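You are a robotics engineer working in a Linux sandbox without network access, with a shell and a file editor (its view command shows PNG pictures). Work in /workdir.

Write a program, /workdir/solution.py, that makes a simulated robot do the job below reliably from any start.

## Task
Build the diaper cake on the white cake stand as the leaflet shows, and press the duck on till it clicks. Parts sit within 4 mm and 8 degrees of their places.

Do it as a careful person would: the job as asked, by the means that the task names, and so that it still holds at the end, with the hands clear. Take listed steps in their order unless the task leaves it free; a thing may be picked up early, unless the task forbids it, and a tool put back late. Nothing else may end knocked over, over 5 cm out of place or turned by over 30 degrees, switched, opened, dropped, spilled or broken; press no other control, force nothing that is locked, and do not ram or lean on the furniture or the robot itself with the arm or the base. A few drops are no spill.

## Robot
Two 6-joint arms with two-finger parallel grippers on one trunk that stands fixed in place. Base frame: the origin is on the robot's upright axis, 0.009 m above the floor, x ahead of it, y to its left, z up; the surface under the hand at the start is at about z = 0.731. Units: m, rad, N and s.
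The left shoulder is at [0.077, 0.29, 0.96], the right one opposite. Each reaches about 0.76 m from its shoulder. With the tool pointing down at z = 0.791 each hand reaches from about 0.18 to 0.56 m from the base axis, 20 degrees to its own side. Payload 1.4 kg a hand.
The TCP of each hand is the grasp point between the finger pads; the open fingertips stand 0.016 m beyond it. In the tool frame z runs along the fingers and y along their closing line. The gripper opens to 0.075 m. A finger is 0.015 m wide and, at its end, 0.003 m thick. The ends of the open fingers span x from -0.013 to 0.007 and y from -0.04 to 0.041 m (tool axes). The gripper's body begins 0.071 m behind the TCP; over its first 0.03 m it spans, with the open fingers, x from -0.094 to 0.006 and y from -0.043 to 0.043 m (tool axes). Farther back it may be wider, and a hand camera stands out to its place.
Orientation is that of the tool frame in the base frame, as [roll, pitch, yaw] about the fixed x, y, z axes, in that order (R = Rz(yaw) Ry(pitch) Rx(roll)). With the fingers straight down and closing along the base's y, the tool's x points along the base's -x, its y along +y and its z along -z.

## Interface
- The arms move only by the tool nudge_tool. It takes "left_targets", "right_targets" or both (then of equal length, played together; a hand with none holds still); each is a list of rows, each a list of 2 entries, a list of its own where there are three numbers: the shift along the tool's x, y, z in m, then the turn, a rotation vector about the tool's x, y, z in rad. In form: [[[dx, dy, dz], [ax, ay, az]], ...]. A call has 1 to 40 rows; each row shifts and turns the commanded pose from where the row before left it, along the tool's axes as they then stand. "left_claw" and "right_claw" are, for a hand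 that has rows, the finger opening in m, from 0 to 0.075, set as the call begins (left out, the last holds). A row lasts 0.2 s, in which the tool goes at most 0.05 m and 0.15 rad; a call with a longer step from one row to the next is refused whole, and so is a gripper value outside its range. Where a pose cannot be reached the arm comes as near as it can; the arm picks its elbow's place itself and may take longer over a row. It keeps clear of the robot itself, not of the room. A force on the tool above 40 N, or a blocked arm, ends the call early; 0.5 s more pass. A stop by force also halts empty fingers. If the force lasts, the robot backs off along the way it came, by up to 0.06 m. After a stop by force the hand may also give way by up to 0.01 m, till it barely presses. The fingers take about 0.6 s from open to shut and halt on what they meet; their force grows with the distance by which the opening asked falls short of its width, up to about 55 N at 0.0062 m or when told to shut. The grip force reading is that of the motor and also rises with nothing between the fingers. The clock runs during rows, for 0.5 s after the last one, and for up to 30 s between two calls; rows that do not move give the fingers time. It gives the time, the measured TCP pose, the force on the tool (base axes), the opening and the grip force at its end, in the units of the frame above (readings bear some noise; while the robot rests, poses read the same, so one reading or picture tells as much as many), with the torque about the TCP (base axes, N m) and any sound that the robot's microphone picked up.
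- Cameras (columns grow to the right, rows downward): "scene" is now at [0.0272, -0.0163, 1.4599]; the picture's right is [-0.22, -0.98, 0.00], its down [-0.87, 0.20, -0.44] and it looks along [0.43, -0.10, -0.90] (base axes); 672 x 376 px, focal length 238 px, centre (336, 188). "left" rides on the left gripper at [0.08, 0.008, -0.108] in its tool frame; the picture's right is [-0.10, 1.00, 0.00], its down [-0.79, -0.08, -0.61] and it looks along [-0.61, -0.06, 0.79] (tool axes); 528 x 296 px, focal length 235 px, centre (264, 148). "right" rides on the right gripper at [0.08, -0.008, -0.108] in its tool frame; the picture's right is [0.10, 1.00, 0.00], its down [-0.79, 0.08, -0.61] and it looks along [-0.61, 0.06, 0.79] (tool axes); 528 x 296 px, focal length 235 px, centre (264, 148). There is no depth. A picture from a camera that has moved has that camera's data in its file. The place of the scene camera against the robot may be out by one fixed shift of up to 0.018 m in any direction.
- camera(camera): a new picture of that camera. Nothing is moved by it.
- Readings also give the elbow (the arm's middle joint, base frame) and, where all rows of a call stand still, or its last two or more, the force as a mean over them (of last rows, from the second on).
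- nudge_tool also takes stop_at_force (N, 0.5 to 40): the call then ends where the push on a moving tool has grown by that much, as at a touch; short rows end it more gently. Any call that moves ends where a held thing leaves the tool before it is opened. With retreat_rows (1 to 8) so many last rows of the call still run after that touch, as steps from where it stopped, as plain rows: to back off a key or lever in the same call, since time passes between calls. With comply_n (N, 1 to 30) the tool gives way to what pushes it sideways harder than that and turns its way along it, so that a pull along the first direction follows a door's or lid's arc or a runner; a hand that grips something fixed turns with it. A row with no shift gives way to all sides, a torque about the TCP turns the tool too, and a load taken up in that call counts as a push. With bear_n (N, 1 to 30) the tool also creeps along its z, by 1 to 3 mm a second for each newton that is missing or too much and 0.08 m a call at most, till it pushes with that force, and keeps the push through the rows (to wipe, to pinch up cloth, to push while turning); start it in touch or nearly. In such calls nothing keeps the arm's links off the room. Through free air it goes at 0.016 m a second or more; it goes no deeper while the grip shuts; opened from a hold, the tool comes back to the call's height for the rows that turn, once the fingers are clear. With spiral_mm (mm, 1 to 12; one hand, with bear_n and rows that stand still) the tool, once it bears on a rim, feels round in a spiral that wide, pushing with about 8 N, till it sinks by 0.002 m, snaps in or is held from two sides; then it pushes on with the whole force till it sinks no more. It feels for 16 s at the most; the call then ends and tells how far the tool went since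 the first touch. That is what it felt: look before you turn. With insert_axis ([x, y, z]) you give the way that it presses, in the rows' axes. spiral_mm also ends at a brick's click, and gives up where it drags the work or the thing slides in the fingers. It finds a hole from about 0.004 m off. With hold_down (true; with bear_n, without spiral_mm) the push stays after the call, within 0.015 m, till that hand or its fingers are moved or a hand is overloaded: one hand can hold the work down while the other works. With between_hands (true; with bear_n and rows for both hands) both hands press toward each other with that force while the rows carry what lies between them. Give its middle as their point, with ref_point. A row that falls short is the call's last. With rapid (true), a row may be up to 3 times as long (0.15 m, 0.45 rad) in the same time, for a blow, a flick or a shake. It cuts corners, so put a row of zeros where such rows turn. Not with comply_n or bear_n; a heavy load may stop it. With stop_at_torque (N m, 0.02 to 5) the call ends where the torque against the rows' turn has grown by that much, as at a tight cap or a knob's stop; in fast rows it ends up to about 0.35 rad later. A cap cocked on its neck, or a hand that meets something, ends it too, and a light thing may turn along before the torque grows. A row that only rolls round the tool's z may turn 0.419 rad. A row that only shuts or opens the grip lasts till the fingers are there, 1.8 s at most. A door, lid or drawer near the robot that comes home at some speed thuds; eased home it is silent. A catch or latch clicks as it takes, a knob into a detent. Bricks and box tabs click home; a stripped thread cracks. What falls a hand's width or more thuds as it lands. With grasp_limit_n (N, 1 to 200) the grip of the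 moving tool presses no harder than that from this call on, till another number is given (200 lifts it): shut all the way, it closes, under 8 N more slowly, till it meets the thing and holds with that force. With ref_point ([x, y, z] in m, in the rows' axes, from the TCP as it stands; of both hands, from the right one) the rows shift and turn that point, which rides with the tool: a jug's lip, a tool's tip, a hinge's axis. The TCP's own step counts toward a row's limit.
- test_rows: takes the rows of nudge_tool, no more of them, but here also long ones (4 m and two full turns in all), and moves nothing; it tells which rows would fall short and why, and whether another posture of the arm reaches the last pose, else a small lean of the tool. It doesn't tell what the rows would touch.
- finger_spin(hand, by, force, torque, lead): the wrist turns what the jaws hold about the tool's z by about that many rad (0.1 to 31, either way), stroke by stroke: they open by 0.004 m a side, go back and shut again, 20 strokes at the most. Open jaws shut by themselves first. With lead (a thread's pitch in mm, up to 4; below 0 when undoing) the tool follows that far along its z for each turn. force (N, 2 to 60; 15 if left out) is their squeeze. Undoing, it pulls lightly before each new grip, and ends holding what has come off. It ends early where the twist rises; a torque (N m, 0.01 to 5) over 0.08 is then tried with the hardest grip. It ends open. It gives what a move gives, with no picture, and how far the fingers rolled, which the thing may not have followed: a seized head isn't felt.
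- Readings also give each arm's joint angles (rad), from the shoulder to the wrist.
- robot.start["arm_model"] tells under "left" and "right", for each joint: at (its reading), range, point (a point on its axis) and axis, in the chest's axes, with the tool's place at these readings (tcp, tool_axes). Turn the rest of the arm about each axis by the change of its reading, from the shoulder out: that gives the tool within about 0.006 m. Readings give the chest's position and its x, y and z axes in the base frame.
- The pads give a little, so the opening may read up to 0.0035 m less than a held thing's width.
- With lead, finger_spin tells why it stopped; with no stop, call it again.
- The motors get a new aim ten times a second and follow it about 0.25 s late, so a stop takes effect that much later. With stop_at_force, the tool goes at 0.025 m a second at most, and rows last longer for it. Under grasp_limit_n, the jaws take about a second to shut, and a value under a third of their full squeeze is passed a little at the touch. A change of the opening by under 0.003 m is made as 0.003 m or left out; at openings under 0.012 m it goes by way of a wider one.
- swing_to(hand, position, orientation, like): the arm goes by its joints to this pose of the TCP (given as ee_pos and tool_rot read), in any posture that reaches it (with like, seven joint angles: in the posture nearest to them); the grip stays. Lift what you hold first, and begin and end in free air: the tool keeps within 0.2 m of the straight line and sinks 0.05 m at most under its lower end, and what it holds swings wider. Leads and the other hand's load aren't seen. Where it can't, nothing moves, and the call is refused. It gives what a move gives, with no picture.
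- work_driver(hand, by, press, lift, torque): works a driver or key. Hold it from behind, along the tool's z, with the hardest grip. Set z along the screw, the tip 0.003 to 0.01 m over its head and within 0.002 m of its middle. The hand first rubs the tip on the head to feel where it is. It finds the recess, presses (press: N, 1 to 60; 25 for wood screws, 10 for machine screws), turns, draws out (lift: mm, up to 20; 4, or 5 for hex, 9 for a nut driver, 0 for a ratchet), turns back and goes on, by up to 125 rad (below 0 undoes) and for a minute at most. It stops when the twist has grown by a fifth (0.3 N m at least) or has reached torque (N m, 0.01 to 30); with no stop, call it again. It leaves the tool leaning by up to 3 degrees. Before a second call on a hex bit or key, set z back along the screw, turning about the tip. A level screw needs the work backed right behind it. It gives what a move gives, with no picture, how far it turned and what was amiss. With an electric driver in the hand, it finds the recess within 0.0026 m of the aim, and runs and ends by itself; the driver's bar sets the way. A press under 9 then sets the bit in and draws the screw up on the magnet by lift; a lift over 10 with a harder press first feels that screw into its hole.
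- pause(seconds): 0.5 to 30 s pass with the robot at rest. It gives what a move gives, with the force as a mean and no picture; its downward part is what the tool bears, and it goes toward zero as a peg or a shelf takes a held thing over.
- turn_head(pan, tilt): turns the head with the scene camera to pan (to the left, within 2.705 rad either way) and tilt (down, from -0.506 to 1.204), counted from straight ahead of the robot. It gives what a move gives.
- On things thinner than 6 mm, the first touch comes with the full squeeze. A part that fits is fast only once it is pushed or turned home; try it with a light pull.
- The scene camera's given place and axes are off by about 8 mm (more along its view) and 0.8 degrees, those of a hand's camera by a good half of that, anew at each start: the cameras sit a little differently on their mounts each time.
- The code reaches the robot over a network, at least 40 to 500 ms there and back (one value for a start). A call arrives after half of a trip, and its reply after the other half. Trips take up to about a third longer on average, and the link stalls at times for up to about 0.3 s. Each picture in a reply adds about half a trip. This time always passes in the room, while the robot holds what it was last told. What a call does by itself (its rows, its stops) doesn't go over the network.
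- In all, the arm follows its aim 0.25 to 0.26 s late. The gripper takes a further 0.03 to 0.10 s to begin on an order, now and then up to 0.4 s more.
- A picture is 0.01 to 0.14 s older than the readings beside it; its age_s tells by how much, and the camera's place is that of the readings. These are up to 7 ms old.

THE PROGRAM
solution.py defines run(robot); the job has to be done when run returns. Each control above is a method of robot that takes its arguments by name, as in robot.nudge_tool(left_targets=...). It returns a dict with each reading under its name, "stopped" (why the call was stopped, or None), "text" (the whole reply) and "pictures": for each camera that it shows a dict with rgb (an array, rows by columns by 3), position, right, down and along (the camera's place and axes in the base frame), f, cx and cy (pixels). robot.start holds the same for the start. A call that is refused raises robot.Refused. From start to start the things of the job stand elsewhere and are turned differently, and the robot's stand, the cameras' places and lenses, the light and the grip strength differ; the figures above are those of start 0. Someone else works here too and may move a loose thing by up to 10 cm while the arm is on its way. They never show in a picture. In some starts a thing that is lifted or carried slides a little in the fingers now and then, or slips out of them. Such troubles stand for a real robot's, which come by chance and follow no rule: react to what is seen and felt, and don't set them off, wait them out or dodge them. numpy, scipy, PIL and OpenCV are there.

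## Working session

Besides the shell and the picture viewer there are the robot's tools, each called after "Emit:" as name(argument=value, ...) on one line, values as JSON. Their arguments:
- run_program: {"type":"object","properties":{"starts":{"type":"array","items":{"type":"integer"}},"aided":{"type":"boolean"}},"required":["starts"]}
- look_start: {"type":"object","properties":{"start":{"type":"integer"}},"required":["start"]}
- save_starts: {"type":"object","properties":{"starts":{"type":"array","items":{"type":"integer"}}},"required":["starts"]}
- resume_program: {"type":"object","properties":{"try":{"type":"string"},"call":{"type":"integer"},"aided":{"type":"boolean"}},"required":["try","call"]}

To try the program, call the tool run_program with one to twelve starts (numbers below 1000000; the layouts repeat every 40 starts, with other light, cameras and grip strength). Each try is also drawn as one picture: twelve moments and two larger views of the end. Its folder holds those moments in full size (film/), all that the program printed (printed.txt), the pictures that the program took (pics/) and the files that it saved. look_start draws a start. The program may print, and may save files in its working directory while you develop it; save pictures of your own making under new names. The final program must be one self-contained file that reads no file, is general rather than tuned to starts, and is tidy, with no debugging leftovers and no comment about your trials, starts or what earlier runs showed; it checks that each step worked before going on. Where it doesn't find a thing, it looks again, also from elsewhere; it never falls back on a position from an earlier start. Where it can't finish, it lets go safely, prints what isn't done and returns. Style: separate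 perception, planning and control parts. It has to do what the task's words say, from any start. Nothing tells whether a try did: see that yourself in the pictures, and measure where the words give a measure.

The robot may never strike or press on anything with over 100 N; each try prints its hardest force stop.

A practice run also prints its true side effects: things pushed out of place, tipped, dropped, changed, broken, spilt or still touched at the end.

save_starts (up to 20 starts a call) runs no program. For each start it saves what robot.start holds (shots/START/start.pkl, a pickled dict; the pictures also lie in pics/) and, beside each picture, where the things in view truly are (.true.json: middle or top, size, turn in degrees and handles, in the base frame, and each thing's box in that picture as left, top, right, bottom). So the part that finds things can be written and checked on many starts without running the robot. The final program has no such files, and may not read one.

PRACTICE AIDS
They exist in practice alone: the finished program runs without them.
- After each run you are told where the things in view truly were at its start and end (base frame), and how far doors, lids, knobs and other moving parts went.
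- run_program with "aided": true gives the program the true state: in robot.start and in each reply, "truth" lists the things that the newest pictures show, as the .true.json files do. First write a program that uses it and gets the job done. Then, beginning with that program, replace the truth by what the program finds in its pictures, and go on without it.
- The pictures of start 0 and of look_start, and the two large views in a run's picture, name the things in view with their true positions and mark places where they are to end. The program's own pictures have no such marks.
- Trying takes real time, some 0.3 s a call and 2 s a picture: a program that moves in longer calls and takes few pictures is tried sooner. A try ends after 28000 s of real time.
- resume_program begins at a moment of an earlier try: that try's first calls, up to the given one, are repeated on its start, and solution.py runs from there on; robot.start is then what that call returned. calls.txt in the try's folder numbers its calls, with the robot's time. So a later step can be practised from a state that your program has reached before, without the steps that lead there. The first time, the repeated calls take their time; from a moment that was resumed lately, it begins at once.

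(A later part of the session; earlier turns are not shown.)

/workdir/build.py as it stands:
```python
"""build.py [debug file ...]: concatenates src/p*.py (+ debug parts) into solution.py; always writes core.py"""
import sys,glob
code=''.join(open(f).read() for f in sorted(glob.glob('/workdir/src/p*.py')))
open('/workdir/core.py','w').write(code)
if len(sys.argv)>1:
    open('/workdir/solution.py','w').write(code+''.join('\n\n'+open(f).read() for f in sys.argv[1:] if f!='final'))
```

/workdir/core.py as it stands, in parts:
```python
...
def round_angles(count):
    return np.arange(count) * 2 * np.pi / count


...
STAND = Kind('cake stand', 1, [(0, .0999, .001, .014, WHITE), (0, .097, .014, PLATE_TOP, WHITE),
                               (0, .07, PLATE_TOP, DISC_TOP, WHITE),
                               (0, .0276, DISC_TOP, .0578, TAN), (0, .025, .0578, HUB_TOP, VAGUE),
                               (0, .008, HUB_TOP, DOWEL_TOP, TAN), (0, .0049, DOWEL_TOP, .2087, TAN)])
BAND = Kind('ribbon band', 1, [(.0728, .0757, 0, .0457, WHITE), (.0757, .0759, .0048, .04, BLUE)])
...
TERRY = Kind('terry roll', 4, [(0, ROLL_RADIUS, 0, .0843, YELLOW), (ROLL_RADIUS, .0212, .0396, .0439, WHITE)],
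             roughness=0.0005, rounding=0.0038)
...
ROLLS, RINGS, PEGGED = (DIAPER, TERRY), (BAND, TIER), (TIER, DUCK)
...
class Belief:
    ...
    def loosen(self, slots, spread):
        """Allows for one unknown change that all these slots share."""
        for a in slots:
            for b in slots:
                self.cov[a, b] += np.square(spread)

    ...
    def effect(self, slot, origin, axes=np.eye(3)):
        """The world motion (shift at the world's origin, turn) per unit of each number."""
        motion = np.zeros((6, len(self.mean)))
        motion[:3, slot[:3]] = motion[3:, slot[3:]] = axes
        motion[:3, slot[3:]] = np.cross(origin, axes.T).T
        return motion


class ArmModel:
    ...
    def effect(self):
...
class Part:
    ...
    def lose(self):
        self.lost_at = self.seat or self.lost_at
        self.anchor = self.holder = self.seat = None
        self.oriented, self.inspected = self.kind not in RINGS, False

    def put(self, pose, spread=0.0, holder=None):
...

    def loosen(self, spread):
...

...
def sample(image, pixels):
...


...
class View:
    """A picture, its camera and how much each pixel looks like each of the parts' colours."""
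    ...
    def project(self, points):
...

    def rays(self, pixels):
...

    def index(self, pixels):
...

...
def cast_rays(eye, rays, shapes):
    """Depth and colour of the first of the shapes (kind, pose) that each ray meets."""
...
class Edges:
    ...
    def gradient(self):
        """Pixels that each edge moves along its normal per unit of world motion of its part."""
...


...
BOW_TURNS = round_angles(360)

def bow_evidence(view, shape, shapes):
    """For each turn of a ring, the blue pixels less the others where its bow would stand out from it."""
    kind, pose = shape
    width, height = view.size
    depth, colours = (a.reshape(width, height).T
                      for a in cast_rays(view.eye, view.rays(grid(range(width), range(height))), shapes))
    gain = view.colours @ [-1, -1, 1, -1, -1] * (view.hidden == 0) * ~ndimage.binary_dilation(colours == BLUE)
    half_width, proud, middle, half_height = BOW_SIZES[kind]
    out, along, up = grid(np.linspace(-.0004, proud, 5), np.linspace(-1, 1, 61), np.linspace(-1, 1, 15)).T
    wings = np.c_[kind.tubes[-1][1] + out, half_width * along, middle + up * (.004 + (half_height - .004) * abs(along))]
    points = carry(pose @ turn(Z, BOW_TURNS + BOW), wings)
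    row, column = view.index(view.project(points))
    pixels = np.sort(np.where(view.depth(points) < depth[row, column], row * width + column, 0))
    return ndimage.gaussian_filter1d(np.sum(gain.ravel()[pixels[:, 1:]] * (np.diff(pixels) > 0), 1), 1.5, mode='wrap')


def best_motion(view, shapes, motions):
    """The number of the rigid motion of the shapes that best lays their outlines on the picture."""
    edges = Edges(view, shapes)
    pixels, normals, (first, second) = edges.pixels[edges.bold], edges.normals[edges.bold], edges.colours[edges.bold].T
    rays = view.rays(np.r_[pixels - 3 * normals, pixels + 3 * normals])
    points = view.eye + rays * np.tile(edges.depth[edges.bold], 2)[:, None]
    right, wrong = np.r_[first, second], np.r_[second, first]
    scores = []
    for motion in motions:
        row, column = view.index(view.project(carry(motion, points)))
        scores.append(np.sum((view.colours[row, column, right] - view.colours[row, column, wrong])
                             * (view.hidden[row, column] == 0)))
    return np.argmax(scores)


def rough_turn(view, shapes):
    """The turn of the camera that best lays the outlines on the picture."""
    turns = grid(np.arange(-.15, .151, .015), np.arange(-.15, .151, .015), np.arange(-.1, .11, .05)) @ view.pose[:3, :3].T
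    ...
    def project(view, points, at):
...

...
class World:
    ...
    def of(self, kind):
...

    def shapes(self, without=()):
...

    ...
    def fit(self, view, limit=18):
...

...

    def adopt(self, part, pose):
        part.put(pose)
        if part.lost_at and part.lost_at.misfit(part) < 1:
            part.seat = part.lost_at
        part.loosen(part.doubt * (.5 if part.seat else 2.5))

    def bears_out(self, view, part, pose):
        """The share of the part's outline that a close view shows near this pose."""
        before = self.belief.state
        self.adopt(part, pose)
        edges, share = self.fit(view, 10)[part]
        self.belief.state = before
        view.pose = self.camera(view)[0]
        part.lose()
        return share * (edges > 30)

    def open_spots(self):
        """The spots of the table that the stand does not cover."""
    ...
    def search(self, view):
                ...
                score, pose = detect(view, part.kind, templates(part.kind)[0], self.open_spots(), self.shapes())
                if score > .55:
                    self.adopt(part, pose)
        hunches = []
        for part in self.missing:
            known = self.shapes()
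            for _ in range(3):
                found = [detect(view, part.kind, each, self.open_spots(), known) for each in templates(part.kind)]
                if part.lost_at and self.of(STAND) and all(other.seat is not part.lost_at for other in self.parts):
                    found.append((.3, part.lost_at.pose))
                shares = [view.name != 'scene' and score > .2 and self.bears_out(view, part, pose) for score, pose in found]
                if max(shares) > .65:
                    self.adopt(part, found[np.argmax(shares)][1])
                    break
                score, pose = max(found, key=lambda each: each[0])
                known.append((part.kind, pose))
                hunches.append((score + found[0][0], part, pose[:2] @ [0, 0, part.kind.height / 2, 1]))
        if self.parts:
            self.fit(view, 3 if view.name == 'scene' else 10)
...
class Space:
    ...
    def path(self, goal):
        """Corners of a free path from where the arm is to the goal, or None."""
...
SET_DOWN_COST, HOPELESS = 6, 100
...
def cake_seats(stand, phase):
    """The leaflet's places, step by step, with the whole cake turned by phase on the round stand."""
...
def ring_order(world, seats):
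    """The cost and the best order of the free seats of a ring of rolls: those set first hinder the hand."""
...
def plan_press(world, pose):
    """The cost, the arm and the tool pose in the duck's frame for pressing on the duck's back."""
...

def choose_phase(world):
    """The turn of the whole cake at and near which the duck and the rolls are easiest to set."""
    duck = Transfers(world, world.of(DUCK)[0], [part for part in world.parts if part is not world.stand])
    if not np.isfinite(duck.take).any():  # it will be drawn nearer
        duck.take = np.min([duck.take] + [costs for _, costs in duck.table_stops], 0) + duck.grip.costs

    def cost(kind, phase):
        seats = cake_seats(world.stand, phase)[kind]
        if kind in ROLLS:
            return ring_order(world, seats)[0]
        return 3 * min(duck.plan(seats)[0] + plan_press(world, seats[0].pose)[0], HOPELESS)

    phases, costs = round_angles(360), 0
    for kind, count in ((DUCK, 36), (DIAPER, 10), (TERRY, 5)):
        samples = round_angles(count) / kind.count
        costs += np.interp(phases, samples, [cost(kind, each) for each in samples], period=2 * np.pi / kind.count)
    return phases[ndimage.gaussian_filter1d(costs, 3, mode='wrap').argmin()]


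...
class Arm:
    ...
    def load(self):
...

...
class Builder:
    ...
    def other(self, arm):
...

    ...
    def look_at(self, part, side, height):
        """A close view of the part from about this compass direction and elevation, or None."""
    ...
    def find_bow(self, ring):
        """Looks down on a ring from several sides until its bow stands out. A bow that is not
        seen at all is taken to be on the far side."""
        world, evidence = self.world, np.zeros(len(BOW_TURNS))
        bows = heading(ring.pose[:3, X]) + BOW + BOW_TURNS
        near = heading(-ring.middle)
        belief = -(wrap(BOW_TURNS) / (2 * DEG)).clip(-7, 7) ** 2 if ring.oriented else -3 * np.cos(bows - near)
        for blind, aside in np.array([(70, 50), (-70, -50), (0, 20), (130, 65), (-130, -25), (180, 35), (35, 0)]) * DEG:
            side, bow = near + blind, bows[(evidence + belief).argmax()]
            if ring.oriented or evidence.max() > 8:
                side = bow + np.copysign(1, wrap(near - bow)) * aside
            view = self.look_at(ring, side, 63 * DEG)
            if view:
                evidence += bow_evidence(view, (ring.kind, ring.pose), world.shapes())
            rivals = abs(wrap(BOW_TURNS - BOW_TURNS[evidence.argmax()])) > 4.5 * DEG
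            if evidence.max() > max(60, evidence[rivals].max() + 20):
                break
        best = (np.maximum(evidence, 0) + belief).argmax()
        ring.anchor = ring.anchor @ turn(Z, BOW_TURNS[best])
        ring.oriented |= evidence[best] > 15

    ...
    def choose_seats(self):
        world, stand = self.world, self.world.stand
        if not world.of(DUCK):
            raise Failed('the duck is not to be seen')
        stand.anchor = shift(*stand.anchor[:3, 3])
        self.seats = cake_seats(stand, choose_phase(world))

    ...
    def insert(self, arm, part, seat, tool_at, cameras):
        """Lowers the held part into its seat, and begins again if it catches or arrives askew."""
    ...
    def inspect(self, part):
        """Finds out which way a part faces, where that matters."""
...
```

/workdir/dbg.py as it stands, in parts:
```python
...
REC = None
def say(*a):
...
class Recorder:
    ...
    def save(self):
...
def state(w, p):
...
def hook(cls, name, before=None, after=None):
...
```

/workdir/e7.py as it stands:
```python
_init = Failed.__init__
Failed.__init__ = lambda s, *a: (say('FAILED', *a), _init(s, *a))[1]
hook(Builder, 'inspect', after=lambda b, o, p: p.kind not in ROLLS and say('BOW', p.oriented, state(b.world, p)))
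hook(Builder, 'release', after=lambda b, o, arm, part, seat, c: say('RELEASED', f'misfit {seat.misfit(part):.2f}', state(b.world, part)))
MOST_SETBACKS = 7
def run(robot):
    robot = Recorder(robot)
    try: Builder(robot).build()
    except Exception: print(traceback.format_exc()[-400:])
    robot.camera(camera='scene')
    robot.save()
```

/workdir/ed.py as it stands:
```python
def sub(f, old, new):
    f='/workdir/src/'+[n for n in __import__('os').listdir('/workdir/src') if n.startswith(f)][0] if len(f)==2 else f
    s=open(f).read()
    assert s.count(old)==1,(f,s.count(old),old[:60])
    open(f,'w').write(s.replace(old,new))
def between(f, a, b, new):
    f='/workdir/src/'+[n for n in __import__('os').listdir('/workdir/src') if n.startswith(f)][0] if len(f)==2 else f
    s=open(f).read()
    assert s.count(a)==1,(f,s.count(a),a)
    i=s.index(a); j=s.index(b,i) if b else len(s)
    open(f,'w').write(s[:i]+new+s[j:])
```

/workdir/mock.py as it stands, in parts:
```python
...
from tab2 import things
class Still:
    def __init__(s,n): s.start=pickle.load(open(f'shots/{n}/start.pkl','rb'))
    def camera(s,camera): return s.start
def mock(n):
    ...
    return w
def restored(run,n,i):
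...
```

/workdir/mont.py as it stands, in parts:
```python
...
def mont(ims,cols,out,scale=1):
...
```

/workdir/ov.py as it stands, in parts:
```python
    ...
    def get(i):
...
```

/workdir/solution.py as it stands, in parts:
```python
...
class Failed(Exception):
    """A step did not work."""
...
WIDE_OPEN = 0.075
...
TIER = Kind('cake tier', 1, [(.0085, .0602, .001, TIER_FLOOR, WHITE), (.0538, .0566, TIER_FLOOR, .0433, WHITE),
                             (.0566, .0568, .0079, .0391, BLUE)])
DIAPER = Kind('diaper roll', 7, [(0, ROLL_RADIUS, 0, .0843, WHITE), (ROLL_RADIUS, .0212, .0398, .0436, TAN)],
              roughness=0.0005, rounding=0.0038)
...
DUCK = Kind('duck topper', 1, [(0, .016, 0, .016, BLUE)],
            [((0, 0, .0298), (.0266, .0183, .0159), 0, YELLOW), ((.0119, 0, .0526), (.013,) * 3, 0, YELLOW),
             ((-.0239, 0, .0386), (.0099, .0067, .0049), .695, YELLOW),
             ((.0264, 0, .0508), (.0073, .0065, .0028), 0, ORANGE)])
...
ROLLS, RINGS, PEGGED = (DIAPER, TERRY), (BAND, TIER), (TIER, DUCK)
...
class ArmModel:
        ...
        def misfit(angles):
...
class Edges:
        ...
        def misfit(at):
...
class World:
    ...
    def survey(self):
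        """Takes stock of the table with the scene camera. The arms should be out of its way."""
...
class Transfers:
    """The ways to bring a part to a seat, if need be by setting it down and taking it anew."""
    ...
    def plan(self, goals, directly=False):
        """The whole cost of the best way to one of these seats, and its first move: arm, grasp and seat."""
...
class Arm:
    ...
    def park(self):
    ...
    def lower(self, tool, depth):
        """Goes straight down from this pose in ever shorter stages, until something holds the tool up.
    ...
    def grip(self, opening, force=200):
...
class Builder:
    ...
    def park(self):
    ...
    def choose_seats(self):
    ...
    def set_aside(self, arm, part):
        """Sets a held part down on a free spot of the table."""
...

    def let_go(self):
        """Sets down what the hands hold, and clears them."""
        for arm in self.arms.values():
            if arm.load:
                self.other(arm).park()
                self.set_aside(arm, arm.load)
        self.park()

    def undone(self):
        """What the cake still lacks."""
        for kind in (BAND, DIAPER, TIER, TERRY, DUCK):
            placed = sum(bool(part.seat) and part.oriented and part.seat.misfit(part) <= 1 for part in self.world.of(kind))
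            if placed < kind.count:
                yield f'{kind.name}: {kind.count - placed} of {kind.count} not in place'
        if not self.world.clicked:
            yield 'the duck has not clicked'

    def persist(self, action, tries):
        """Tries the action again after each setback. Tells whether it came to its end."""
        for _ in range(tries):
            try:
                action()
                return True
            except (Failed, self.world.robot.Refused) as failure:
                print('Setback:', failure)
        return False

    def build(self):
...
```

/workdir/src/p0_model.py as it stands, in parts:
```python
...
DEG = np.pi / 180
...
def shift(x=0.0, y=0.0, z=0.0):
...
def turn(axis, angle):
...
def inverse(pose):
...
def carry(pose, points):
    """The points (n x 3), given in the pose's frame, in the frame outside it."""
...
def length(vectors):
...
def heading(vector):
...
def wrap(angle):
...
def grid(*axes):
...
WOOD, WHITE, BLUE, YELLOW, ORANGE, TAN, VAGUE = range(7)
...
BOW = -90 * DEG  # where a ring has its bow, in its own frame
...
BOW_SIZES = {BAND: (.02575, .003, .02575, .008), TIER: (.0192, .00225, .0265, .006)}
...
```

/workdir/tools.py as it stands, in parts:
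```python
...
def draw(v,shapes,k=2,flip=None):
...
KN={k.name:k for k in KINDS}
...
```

```bash
cd /workdir && python - <<'E'
import sys; sys.path.insert(0,'/workdir')
from ed import *
between('p1', "def bow_evidence(view, shape, shapes):", "def best_motion(", '''def bow_evidence(view, shape, shapes):
    """For each turn of a ring, how well the view shows its bow: from the side as blue that stands
    out from the ribbon, from the front as a relief on it."""
    kind, pose = shape
    width, height = view.size
    depth, colours = (a.reshape(width, height).T
                      for a in cast_rays(view.eye, view.rays(grid(range(width), range(height))), shapes))
    half_width, proud, middle, half_height = BOW_SIZES[kind]
    bows = pose @ turn(Z, BOW_TURNS + BOW) @ shift(kind.tubes[-1][1], 0, middle)

    out, along, up = grid(np.linspace(-.0004, proud, 5), np.linspace(-1, 1, 61), np.linspace(-1, 1, 15)).T
    points = carry(bows, np.c_[out, half_width * along, up * (.004 + (half_height - .004) * abs(along))])
    row, column = view.index(view.project(points))
    pixels = np.sort(np.where(view.depth(points) < depth[row, column], row * width + column, 0))
    gain = (3 * view.colours[..., BLUE] - 1).clip(-1, 1) * (view.hidden == 0) * ~ndimage.binary_dilation(colours == BLUE)
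    standing_out = np.sum(gain.ravel()[pixels[:, 1:]] * (np.diff(pixels) > 0), 1)

    wing = [[.004, .002], [half_width + .001, .0095], [half_width + .001, -.0095], [.004, -.002], [.004, .002]]
    corners = np.c_[np.full(10, proud + .0005), np.vstack([wing, np.multiply(wing, [-1, 1])])]
    points = carry(bows, np.vstack([np.linspace(a, b, 10, endpoint=False) for a, b in zip(corners, corners[1:])]))
    steps = np.diff(view.project(points), axis=1)
    pixels = view.project(points[:, 1:]) - steps / 2
    ribbon = ndimage.binary_erosion((colours == BLUE) & (view.hidden == 0), iterations=2)
    slopes = np.dstack(np.gradient(np.log(cv2.GaussianBlur(view.rgb.sum(2), (0, 0), .7) + 30)))
    grain = np.median(np.r_[length(slopes[ribbon]), .01]) + .001
    rise = abs(np.sum(sample(slopes, pixels) * steps * [1, -1], -1)) / (grain * length(steps) + 1e-9)
    in_sight = ribbon[view.index(pixels)] & (view.depth(points[:, 1:]) < depth[view.index(pixels)])
    frontal = np.interp(abs(heading(carry(inverse(bows), view.eye[None])[:, 0])), [45 * DEG, 65 * DEG], [1, 0])
    relief = frontal * np.sum((6 * np.tanh(rise / 6) - 1.8) * length(steps) * in_sight, 1)
    return ndimage.gaussian_filter1d(np.maximum(standing_out + relief, -15), 1.2, mode='wrap')


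''')
sub('p5', "np.array([(70, 50), (-70, -50), (0, 20), (130, 65), (-130, -25), (180, 35), (35, 0)]) * DEG", "np.array([(60, 10), (-60, 70), (0, -15), (130, -70), (-130, 30), (180, 90)]) * DEG")
sub('p5', "view = self.look_at(ring, side, 63 * DEG)", "view = self.look_at(ring, side, 45 * DEG)")
sub('p5', "evidence.max() > 8:", "evidence.max() > 12:")
sub('p5', "evidence[best] > 15", "evidence[best] > 25")
E
python build.py dbg.py e7.py; grep -n "def heading" -A3 src/p0_model.py; cat > t_bow6.py <<'E'
from tools import *
D=pickle.load(open('bow.pkl','rb'));R=[];H=[]
for run,s,i,kn,seated,vs in D:
    e=0;n=0;done=None
    for j,pic,bal,hid,cam,P,sh,eye in vs:
        v=View(pic,'left',bal.copy());v.pose=cam;v.hidden=hid.astype(np.uint8);sh=[(KN[a],b) for a,b in sh]
        x=bow_evidence(v,(KN[kn],P),sh);e=e+x;n+=1
        if abs(wrap(BOW_TURNS[x.argmax()]))>.3:H.append(x.max())
        riv=e[abs(wrap(BOW_TURNS-BOW_TURNS[e.argmax()]))>4.5*DEG].max()
        if done is None and (e.max()>max(60,riv+20) or n==len(vs)): done=(run,s,i,kn[-4:],n,len(vs),round(wrap(BOW_TURNS[e.argmax()])/DEG),round(e.max()),round(riv))
    if done:
        R.append(done[4:])
        if abs(done[6])>2 or done[7]<max(60,done[8]+20): print(*done)
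R=np.array(R);print(R[:,:2].mean(0),np.bincount(abs(R[R[:,3]>25,2])),np.sort(H)[-8:].round())
E
python t_bow6.py
```

```text
88:def heading(vector):
89-    return np.arctan2(vector[..., 1], vector[..., 0])
90-
91-
19 21 398 tier 7 7 2 9 0
19 24 438 tier 6 6 1 52 6
19 25 501 tier 2 2 -3 156 129
19 4 73 band 1 3 -3 96 69
19 5 322 tier 4 5 -3 229 201
20 11 26 band 1 1 0 83 65
20 16 91 band 4 4 0 -15 -15
20 21 379 tier 7 7 13 0 0
20 22 339 tier 7 7 -3 0 -2
20 4 79 band 7 7 -121 -45 -45
20 4 385 tier 4 4 1 54 34
[2.4  3.01] [32 35 10  3] [ 0.  0.  0.  0.  0. 47. 66. 82.]
```

```bash
cd /workdir && python - <<'E'
import sys; sys.path.insert(0,'/workdir')
from ed import *
between('p2', "    def adopt(self, part, pose):", "    def bears_out(", '''    def adopt(self, part, pose):
        part.put(pose)
        if part.lost_at and length((pose - part.lost_at.pose)[:3, 3]) < .8 * part.kind.radius:
            part.seat = part.lost_at
        part.loosen(part.doubt * (.5 if part.seat else 2.5))
        if self.of(STAND) and part.kind in RINGS and length(pose[:3, 3] - self.stand.pose[:3, 3]) < STAND.radius + part.kind.radius:
            part.loosen([0, 0, .004, .07, .07, 0])  # it may lean on the stand

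    def fallen_poses(self, view, part):
        """Where a part that went missing at or on the way to its seat may be, other than on the table."""
        seat = part.lost_at
        if not seat or not self.of(STAND) or any(other.seat is seat for other in self.parts):
            return []
        slides = shift(*grid(*[np.arange(-.05, .051, .004)] * 2).T)
        return [slides[best_motion(view, [(BAND, seat.pose)], slides)] @ seat.pose if part.kind is BAND else seat.pose]

''')
sub('p2', '''                if part.lost_at and self.of(STAND) and all(other.seat is not part.lost_at for other in self.parts):
                    found.append((.3, part.lost_at.pose))
''', '''                found += [(.3, pose) for pose in self.fallen_poses(view, part)]
''')
E
python build.py dbg.py e7.py; cat > t_last.py <<'E'
from mock import *
from ov import load
w,v=restored(20,6,60);get,L,log=load(20,6)
b=[p for p in w.missing if p.kind is BAND][0];b.lost_at=cake_seats(w.stand,0)[BAND][0];ims=[]
for i in [i for i in L if 60<=i<80][:6]:
    v=get(i)[0];v.room=w.room;P=v.pose;w.camera=lambda view:(P,w.belief.effect(w.head_slot,P[:3,3])*0)
    p=w.fallen_poses(v,b)[0];s=w.bears_out(v,b,p);w.adopt(b,p);w.fit(v,10);print(i,v.name,(p[:3,3]-w.stand.pose[:3,3])*1e3,round(s,2),(b.middle-w.stand.pose[:3,3])*1e3,np.arccos(b.pose[2,2])/DEG);ims.append(draw(v,w.shapes(),.8));b.lose()
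mont.mont(ims,3,'v/a.png')
E
python t_last.py
```

```text
60 scene [-18.  38.  16.] 0.94 [-21.82  36.53  34.43] 1.3258121942543823
62 left [-50. -50.  16.] 0.0 [-50.   -50.    38.85] 0.0
64 left [-22.  26.  16.] 0.0 [-23.89  26.48  36.49] 6.28401839987547
67 right [-50. -50.  16.] 0.0 [-50.   -50.    38.85] 0.0
69 right [-30.  38.  16.] 0.97 [-24.93  35.79  36.62] 6.027855981195543
72 left [-50. -50.  16.] 0.0 [-50.   -50.    38.85] 0.0
```

```bash
cd /workdir && python - <<'E'
import sys; sys.path.insert(0,'/workdir')
from ed import *
sub('p5', '''            except (Failed, self.world.robot.Refused) as failure:
''', '''            except Exception as failure:  # a refused call, too: whatever it was, the scene is looked at anew
''')
between('p5', "    def let_go(self):", "    def undone(self):", '''    def let_go(self):
        """Sets down what the hands hold, if need be on whatever is below, and clears them."""
        for arm in self.arms.values():
            self.persist(lambda: arm.load and self.set_aside(arm, arm.load), 3)
            if arm.load:
                arm.lower(arm.model.tool, arm.load.pose[Z, 3])
                arm.load.lose()
                arm.grip(WIDE_OPEN)
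        self.park()

''')
open('e7.py','w').write('''_init = Failed.__init__
B = []
def dump():
    class P(pickle.Pickler):
        def persistent_id(s, o):
            if o is REC: return 'robot'
            if isinstance(o, Kind): return o.name
            if isinstance(o, type) and globals().get(o.__name__) is o: return o.__name__
    if len(B) < 5:
        B.append(0)
        with open(f'state{len(REC.log)}.pkl', 'wb') as f: P(f).dump(B[0])
Failed.__init__ = lambda s, *a: (say('FAILED', *a), dump(), _init(s, *a))[2]
hook(Builder, 'inspect', after=lambda b, o, p: p.kind not in ROLLS and say('BOW', p.oriented, state(b.world, p)))
hook(Builder, 'release', after=lambda b, o, arm, part, seat, c: say('RELEASED', f'misfit {seat.misfit(part):.2f}', state(b.world, part)))
_work = Builder.work
def work(b):
    try: _work(b)
    except Failed: raise
    except Exception: say('FAILED', traceback.format_exc()); raise
Builder.work = work
MOST_SETBACKS = 7
def run(robot):
    robot = Recorder(robot)
    B.append(Builder(robot)); B[0].build()
    robot.camera(camera='scene')
    robot.save()
''')
open('mock.py','a').write('''def state(run,n,i):
    class U(pickle.Unpickler):
        def persistent_load(s,k): return None if k=='robot' else KN.get(k) or globals()[k]
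    return U(open(f'/workdir/runs/{run:03d}_start{n}/state{i}.pkl','rb')).load()
''')
E
python build.py dbg.py e7.py; cat > t_last.py <<'E'
import solution as S, pickle, os
from mock import *
r=S.Recorder(Still(3));b=S.Builder(r);S.B.append(b);b.world.survey();os.makedirs('runs/999_start3',exist_ok=True);os.chdir('runs/999_start3');S.Failed('x');print(os.listdir('.'));os.chdir('../..')
b=state(999,3,1);print(len(b.world.parts));b.choose_seats()
for k in (BAND,TIER,DUCK,DIAPER): print(Transfers(b.world,b.world.of(k)[0]).plan(b.seats[k][:1])[:2])
w=mock(11);p=w.of(BAND)[0];w.stand.put(shift(*w.stand.pose[:3,3]));o=Transfers(w,p).plan(cake_seats(w.stand,136*DEG)[BAND]);print(o[:2],o[3].pose.round(2))
E
time python t_last.py; rm -rf runs/999_start3 trace.txt
```

```text
Traceback (most recent call last):
  File "/workdir/t_last.py", line 3, in <module>
    r=S.Recorder(Still(3));b=S.Builder(r);S.B.append(b);b.world.survey();os.makedirs('runs/999_start3',exist_ok=True);os.chdir('runs/999_start3');S.Failed('x');print(os.listdir('.'));os.chdir('../..')
  File "/workdir/solution.py", line 2237, in __init__
    self.r = robot; self.start = robot.start; self.Refused = robot.Refused; self.log = []; self.looks = []; self.truth = robot.start.get('truth') or []; self.t0 = time.time()
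                                                             ^^^^^^^^^^^^^
AttributeError: 'Still' object has no attribute 'Refused'

real	0m0.439s
user	0m0.597s
sys	0m0.040s
```

```bash
cd /workdir && sed -i 's/^class Still:/class Still:\n    Refused=KeyError/' mock.py; time python t_last.py; rm -rf runs/999_start3 trace.txt
```

```text
['state1.pkl', 'trace.txt']
12Traceback (most recent call last):
  File "/workdir/t_last.py", line 4, in <module>
    b=state(999,3,1);print(len(b.world.parts));b.choose_seats()
                                               ~~~~~~~~~~~~~~^^
  File "/workdir/core.py", line 1912, in choose_seats
    raise Failed('the duck is not to be seen')
core.Failed: the duck is not to be seen

real	0m1.571s
user	0m1.701s
sys	0m0.196s
```

```bash
cd /workdir && cat > t_last.py <<'E'
from mock import *
import time
for n,ph in ((11,136),(21,78),(21,258),(3,72),(3,252),(0,90),(0,270)):
  w=mock(n);w.stand.put(shift(*w.stand.pose[:3,3]))
  for k in (BAND,DUCK):
    t=time.time();p=w.of(k)[0];o=Transfers(w,p,[q for q in w.parts if k is DUCK and q is not w.stand]).plan(cake_seats(w.stand,ph*DEG)[k]);print(n,ph,k.name,o[:2],bool(o[3].stand),round(heading(o[3].pose[:3,0])/DEG),round(time.time()-t,1))
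print(choose_phase(w)/DEG,Transfers(w,w.of(DIAPER)[0]).plan(cake_seats(w.stand,0)[DIAPER][3:4])[:2])
E
time python t_last.py
```

```text
11 136 ribbon band (np.float64(29.814190712351085), 'left') False -140 0.1
11 136 duck topper (np.float64(14.500878662385887), 'right') False 170 2.0
21 78 ribbon band (np.float64(8.065623776064088), 'left') False 70 0.2
21 78 duck topper (np.float64(inf), 'left') True 78 0.1
21 258 ribbon band (np.float64(8.261243143037555), 'left') False -60 0.2
21 258 duck topper (np.float64(inf), 'left') True -102 0.1
3 72 ribbon band (np.float64(0.7953403932870078), 'right') True 72 0.1
3 72 duck topper (np.float64(13.00461668807702), 'right') False 180 3.1
3 252 ribbon band (np.float64(7.702906353181993), 'left') False -120 0.3
3 252 duck topper (np.float64(32.74065695137984), 'right') False -170 3.2
0 90 ribbon band (np.float64(7.273405164963295), 'left') False 170 0.5
0 90 duck topper (np.float64(2.191206198485011), 'right') True 90 0.1
0 270 ribbon band (np.float64(0.5310541835058383), 'right') True -90 0.1
0 270 duck topper (np.float64(21.948728429709085), 'right') True 170 3.0
85.0 (np.float64(0.6619472210088988), 'right')
real	1m5.698s
user	1m5.955s
sys	0m1.088s
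```

```bash
cd /workdir && python - <<'E'
import sys; sys.path.insert(0,'/workdir')
from ed import *
between('p3', "def choose_phase(world):", "        samples = round_angles(count) / kind.count", '''def choose_phase(world):
    """The turn of the whole cake at and near which its parts are easiest to set."""
    band = Transfers(world, world.of(BAND)[0])
    duck = Transfers(world, world.of(DUCK)[0], [part for part in world.parts if part is not world.stand])
    if not np.isfinite(duck.take).any():  # it will be drawn nearer
        duck.take = np.min([duck.take] + [costs for _, costs in duck.table_stops], 0) + duck.grip.costs

    def cost(kind, phase):
        seats = cake_seats(world.stand, phase)[kind]
        if kind in ROLLS:
            return ring_order(world, seats)[0]
        if kind is BAND:
            return .2 * min(band.plan(seats)[0], HOPELESS)
        return 3 * min(duck.plan(seats)[0] + plan_press(world, seats[0].pose)[0], HOPELESS)

    phases, costs = round_angles(360), 0
    for kind, count in ((BAND, 36), (DIAPER, 10), (TERRY, 5), (DUCK, 36)):
''')
sub('p5', '''        if not world.of(DUCK):
            raise Failed('the duck is not to be seen')
''', '''        for kind in (BAND, DUCK):
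            if not world.of(kind):
                raise Failed(f'the {kind.name} is not to be seen')
        self.inspect(world.of(BAND)[0])
''')
E
python build.py dbg.py e7.py; python -c "
from mock import *
w=mock(11);w.stand.put(shift(*w.stand.pose[:3,3]));print(choose_phase(w)/DEG)"; python -m pyflakes core.py 2>&1 | head
```

```text
37.0
python3.13: No module named pyflakes
```

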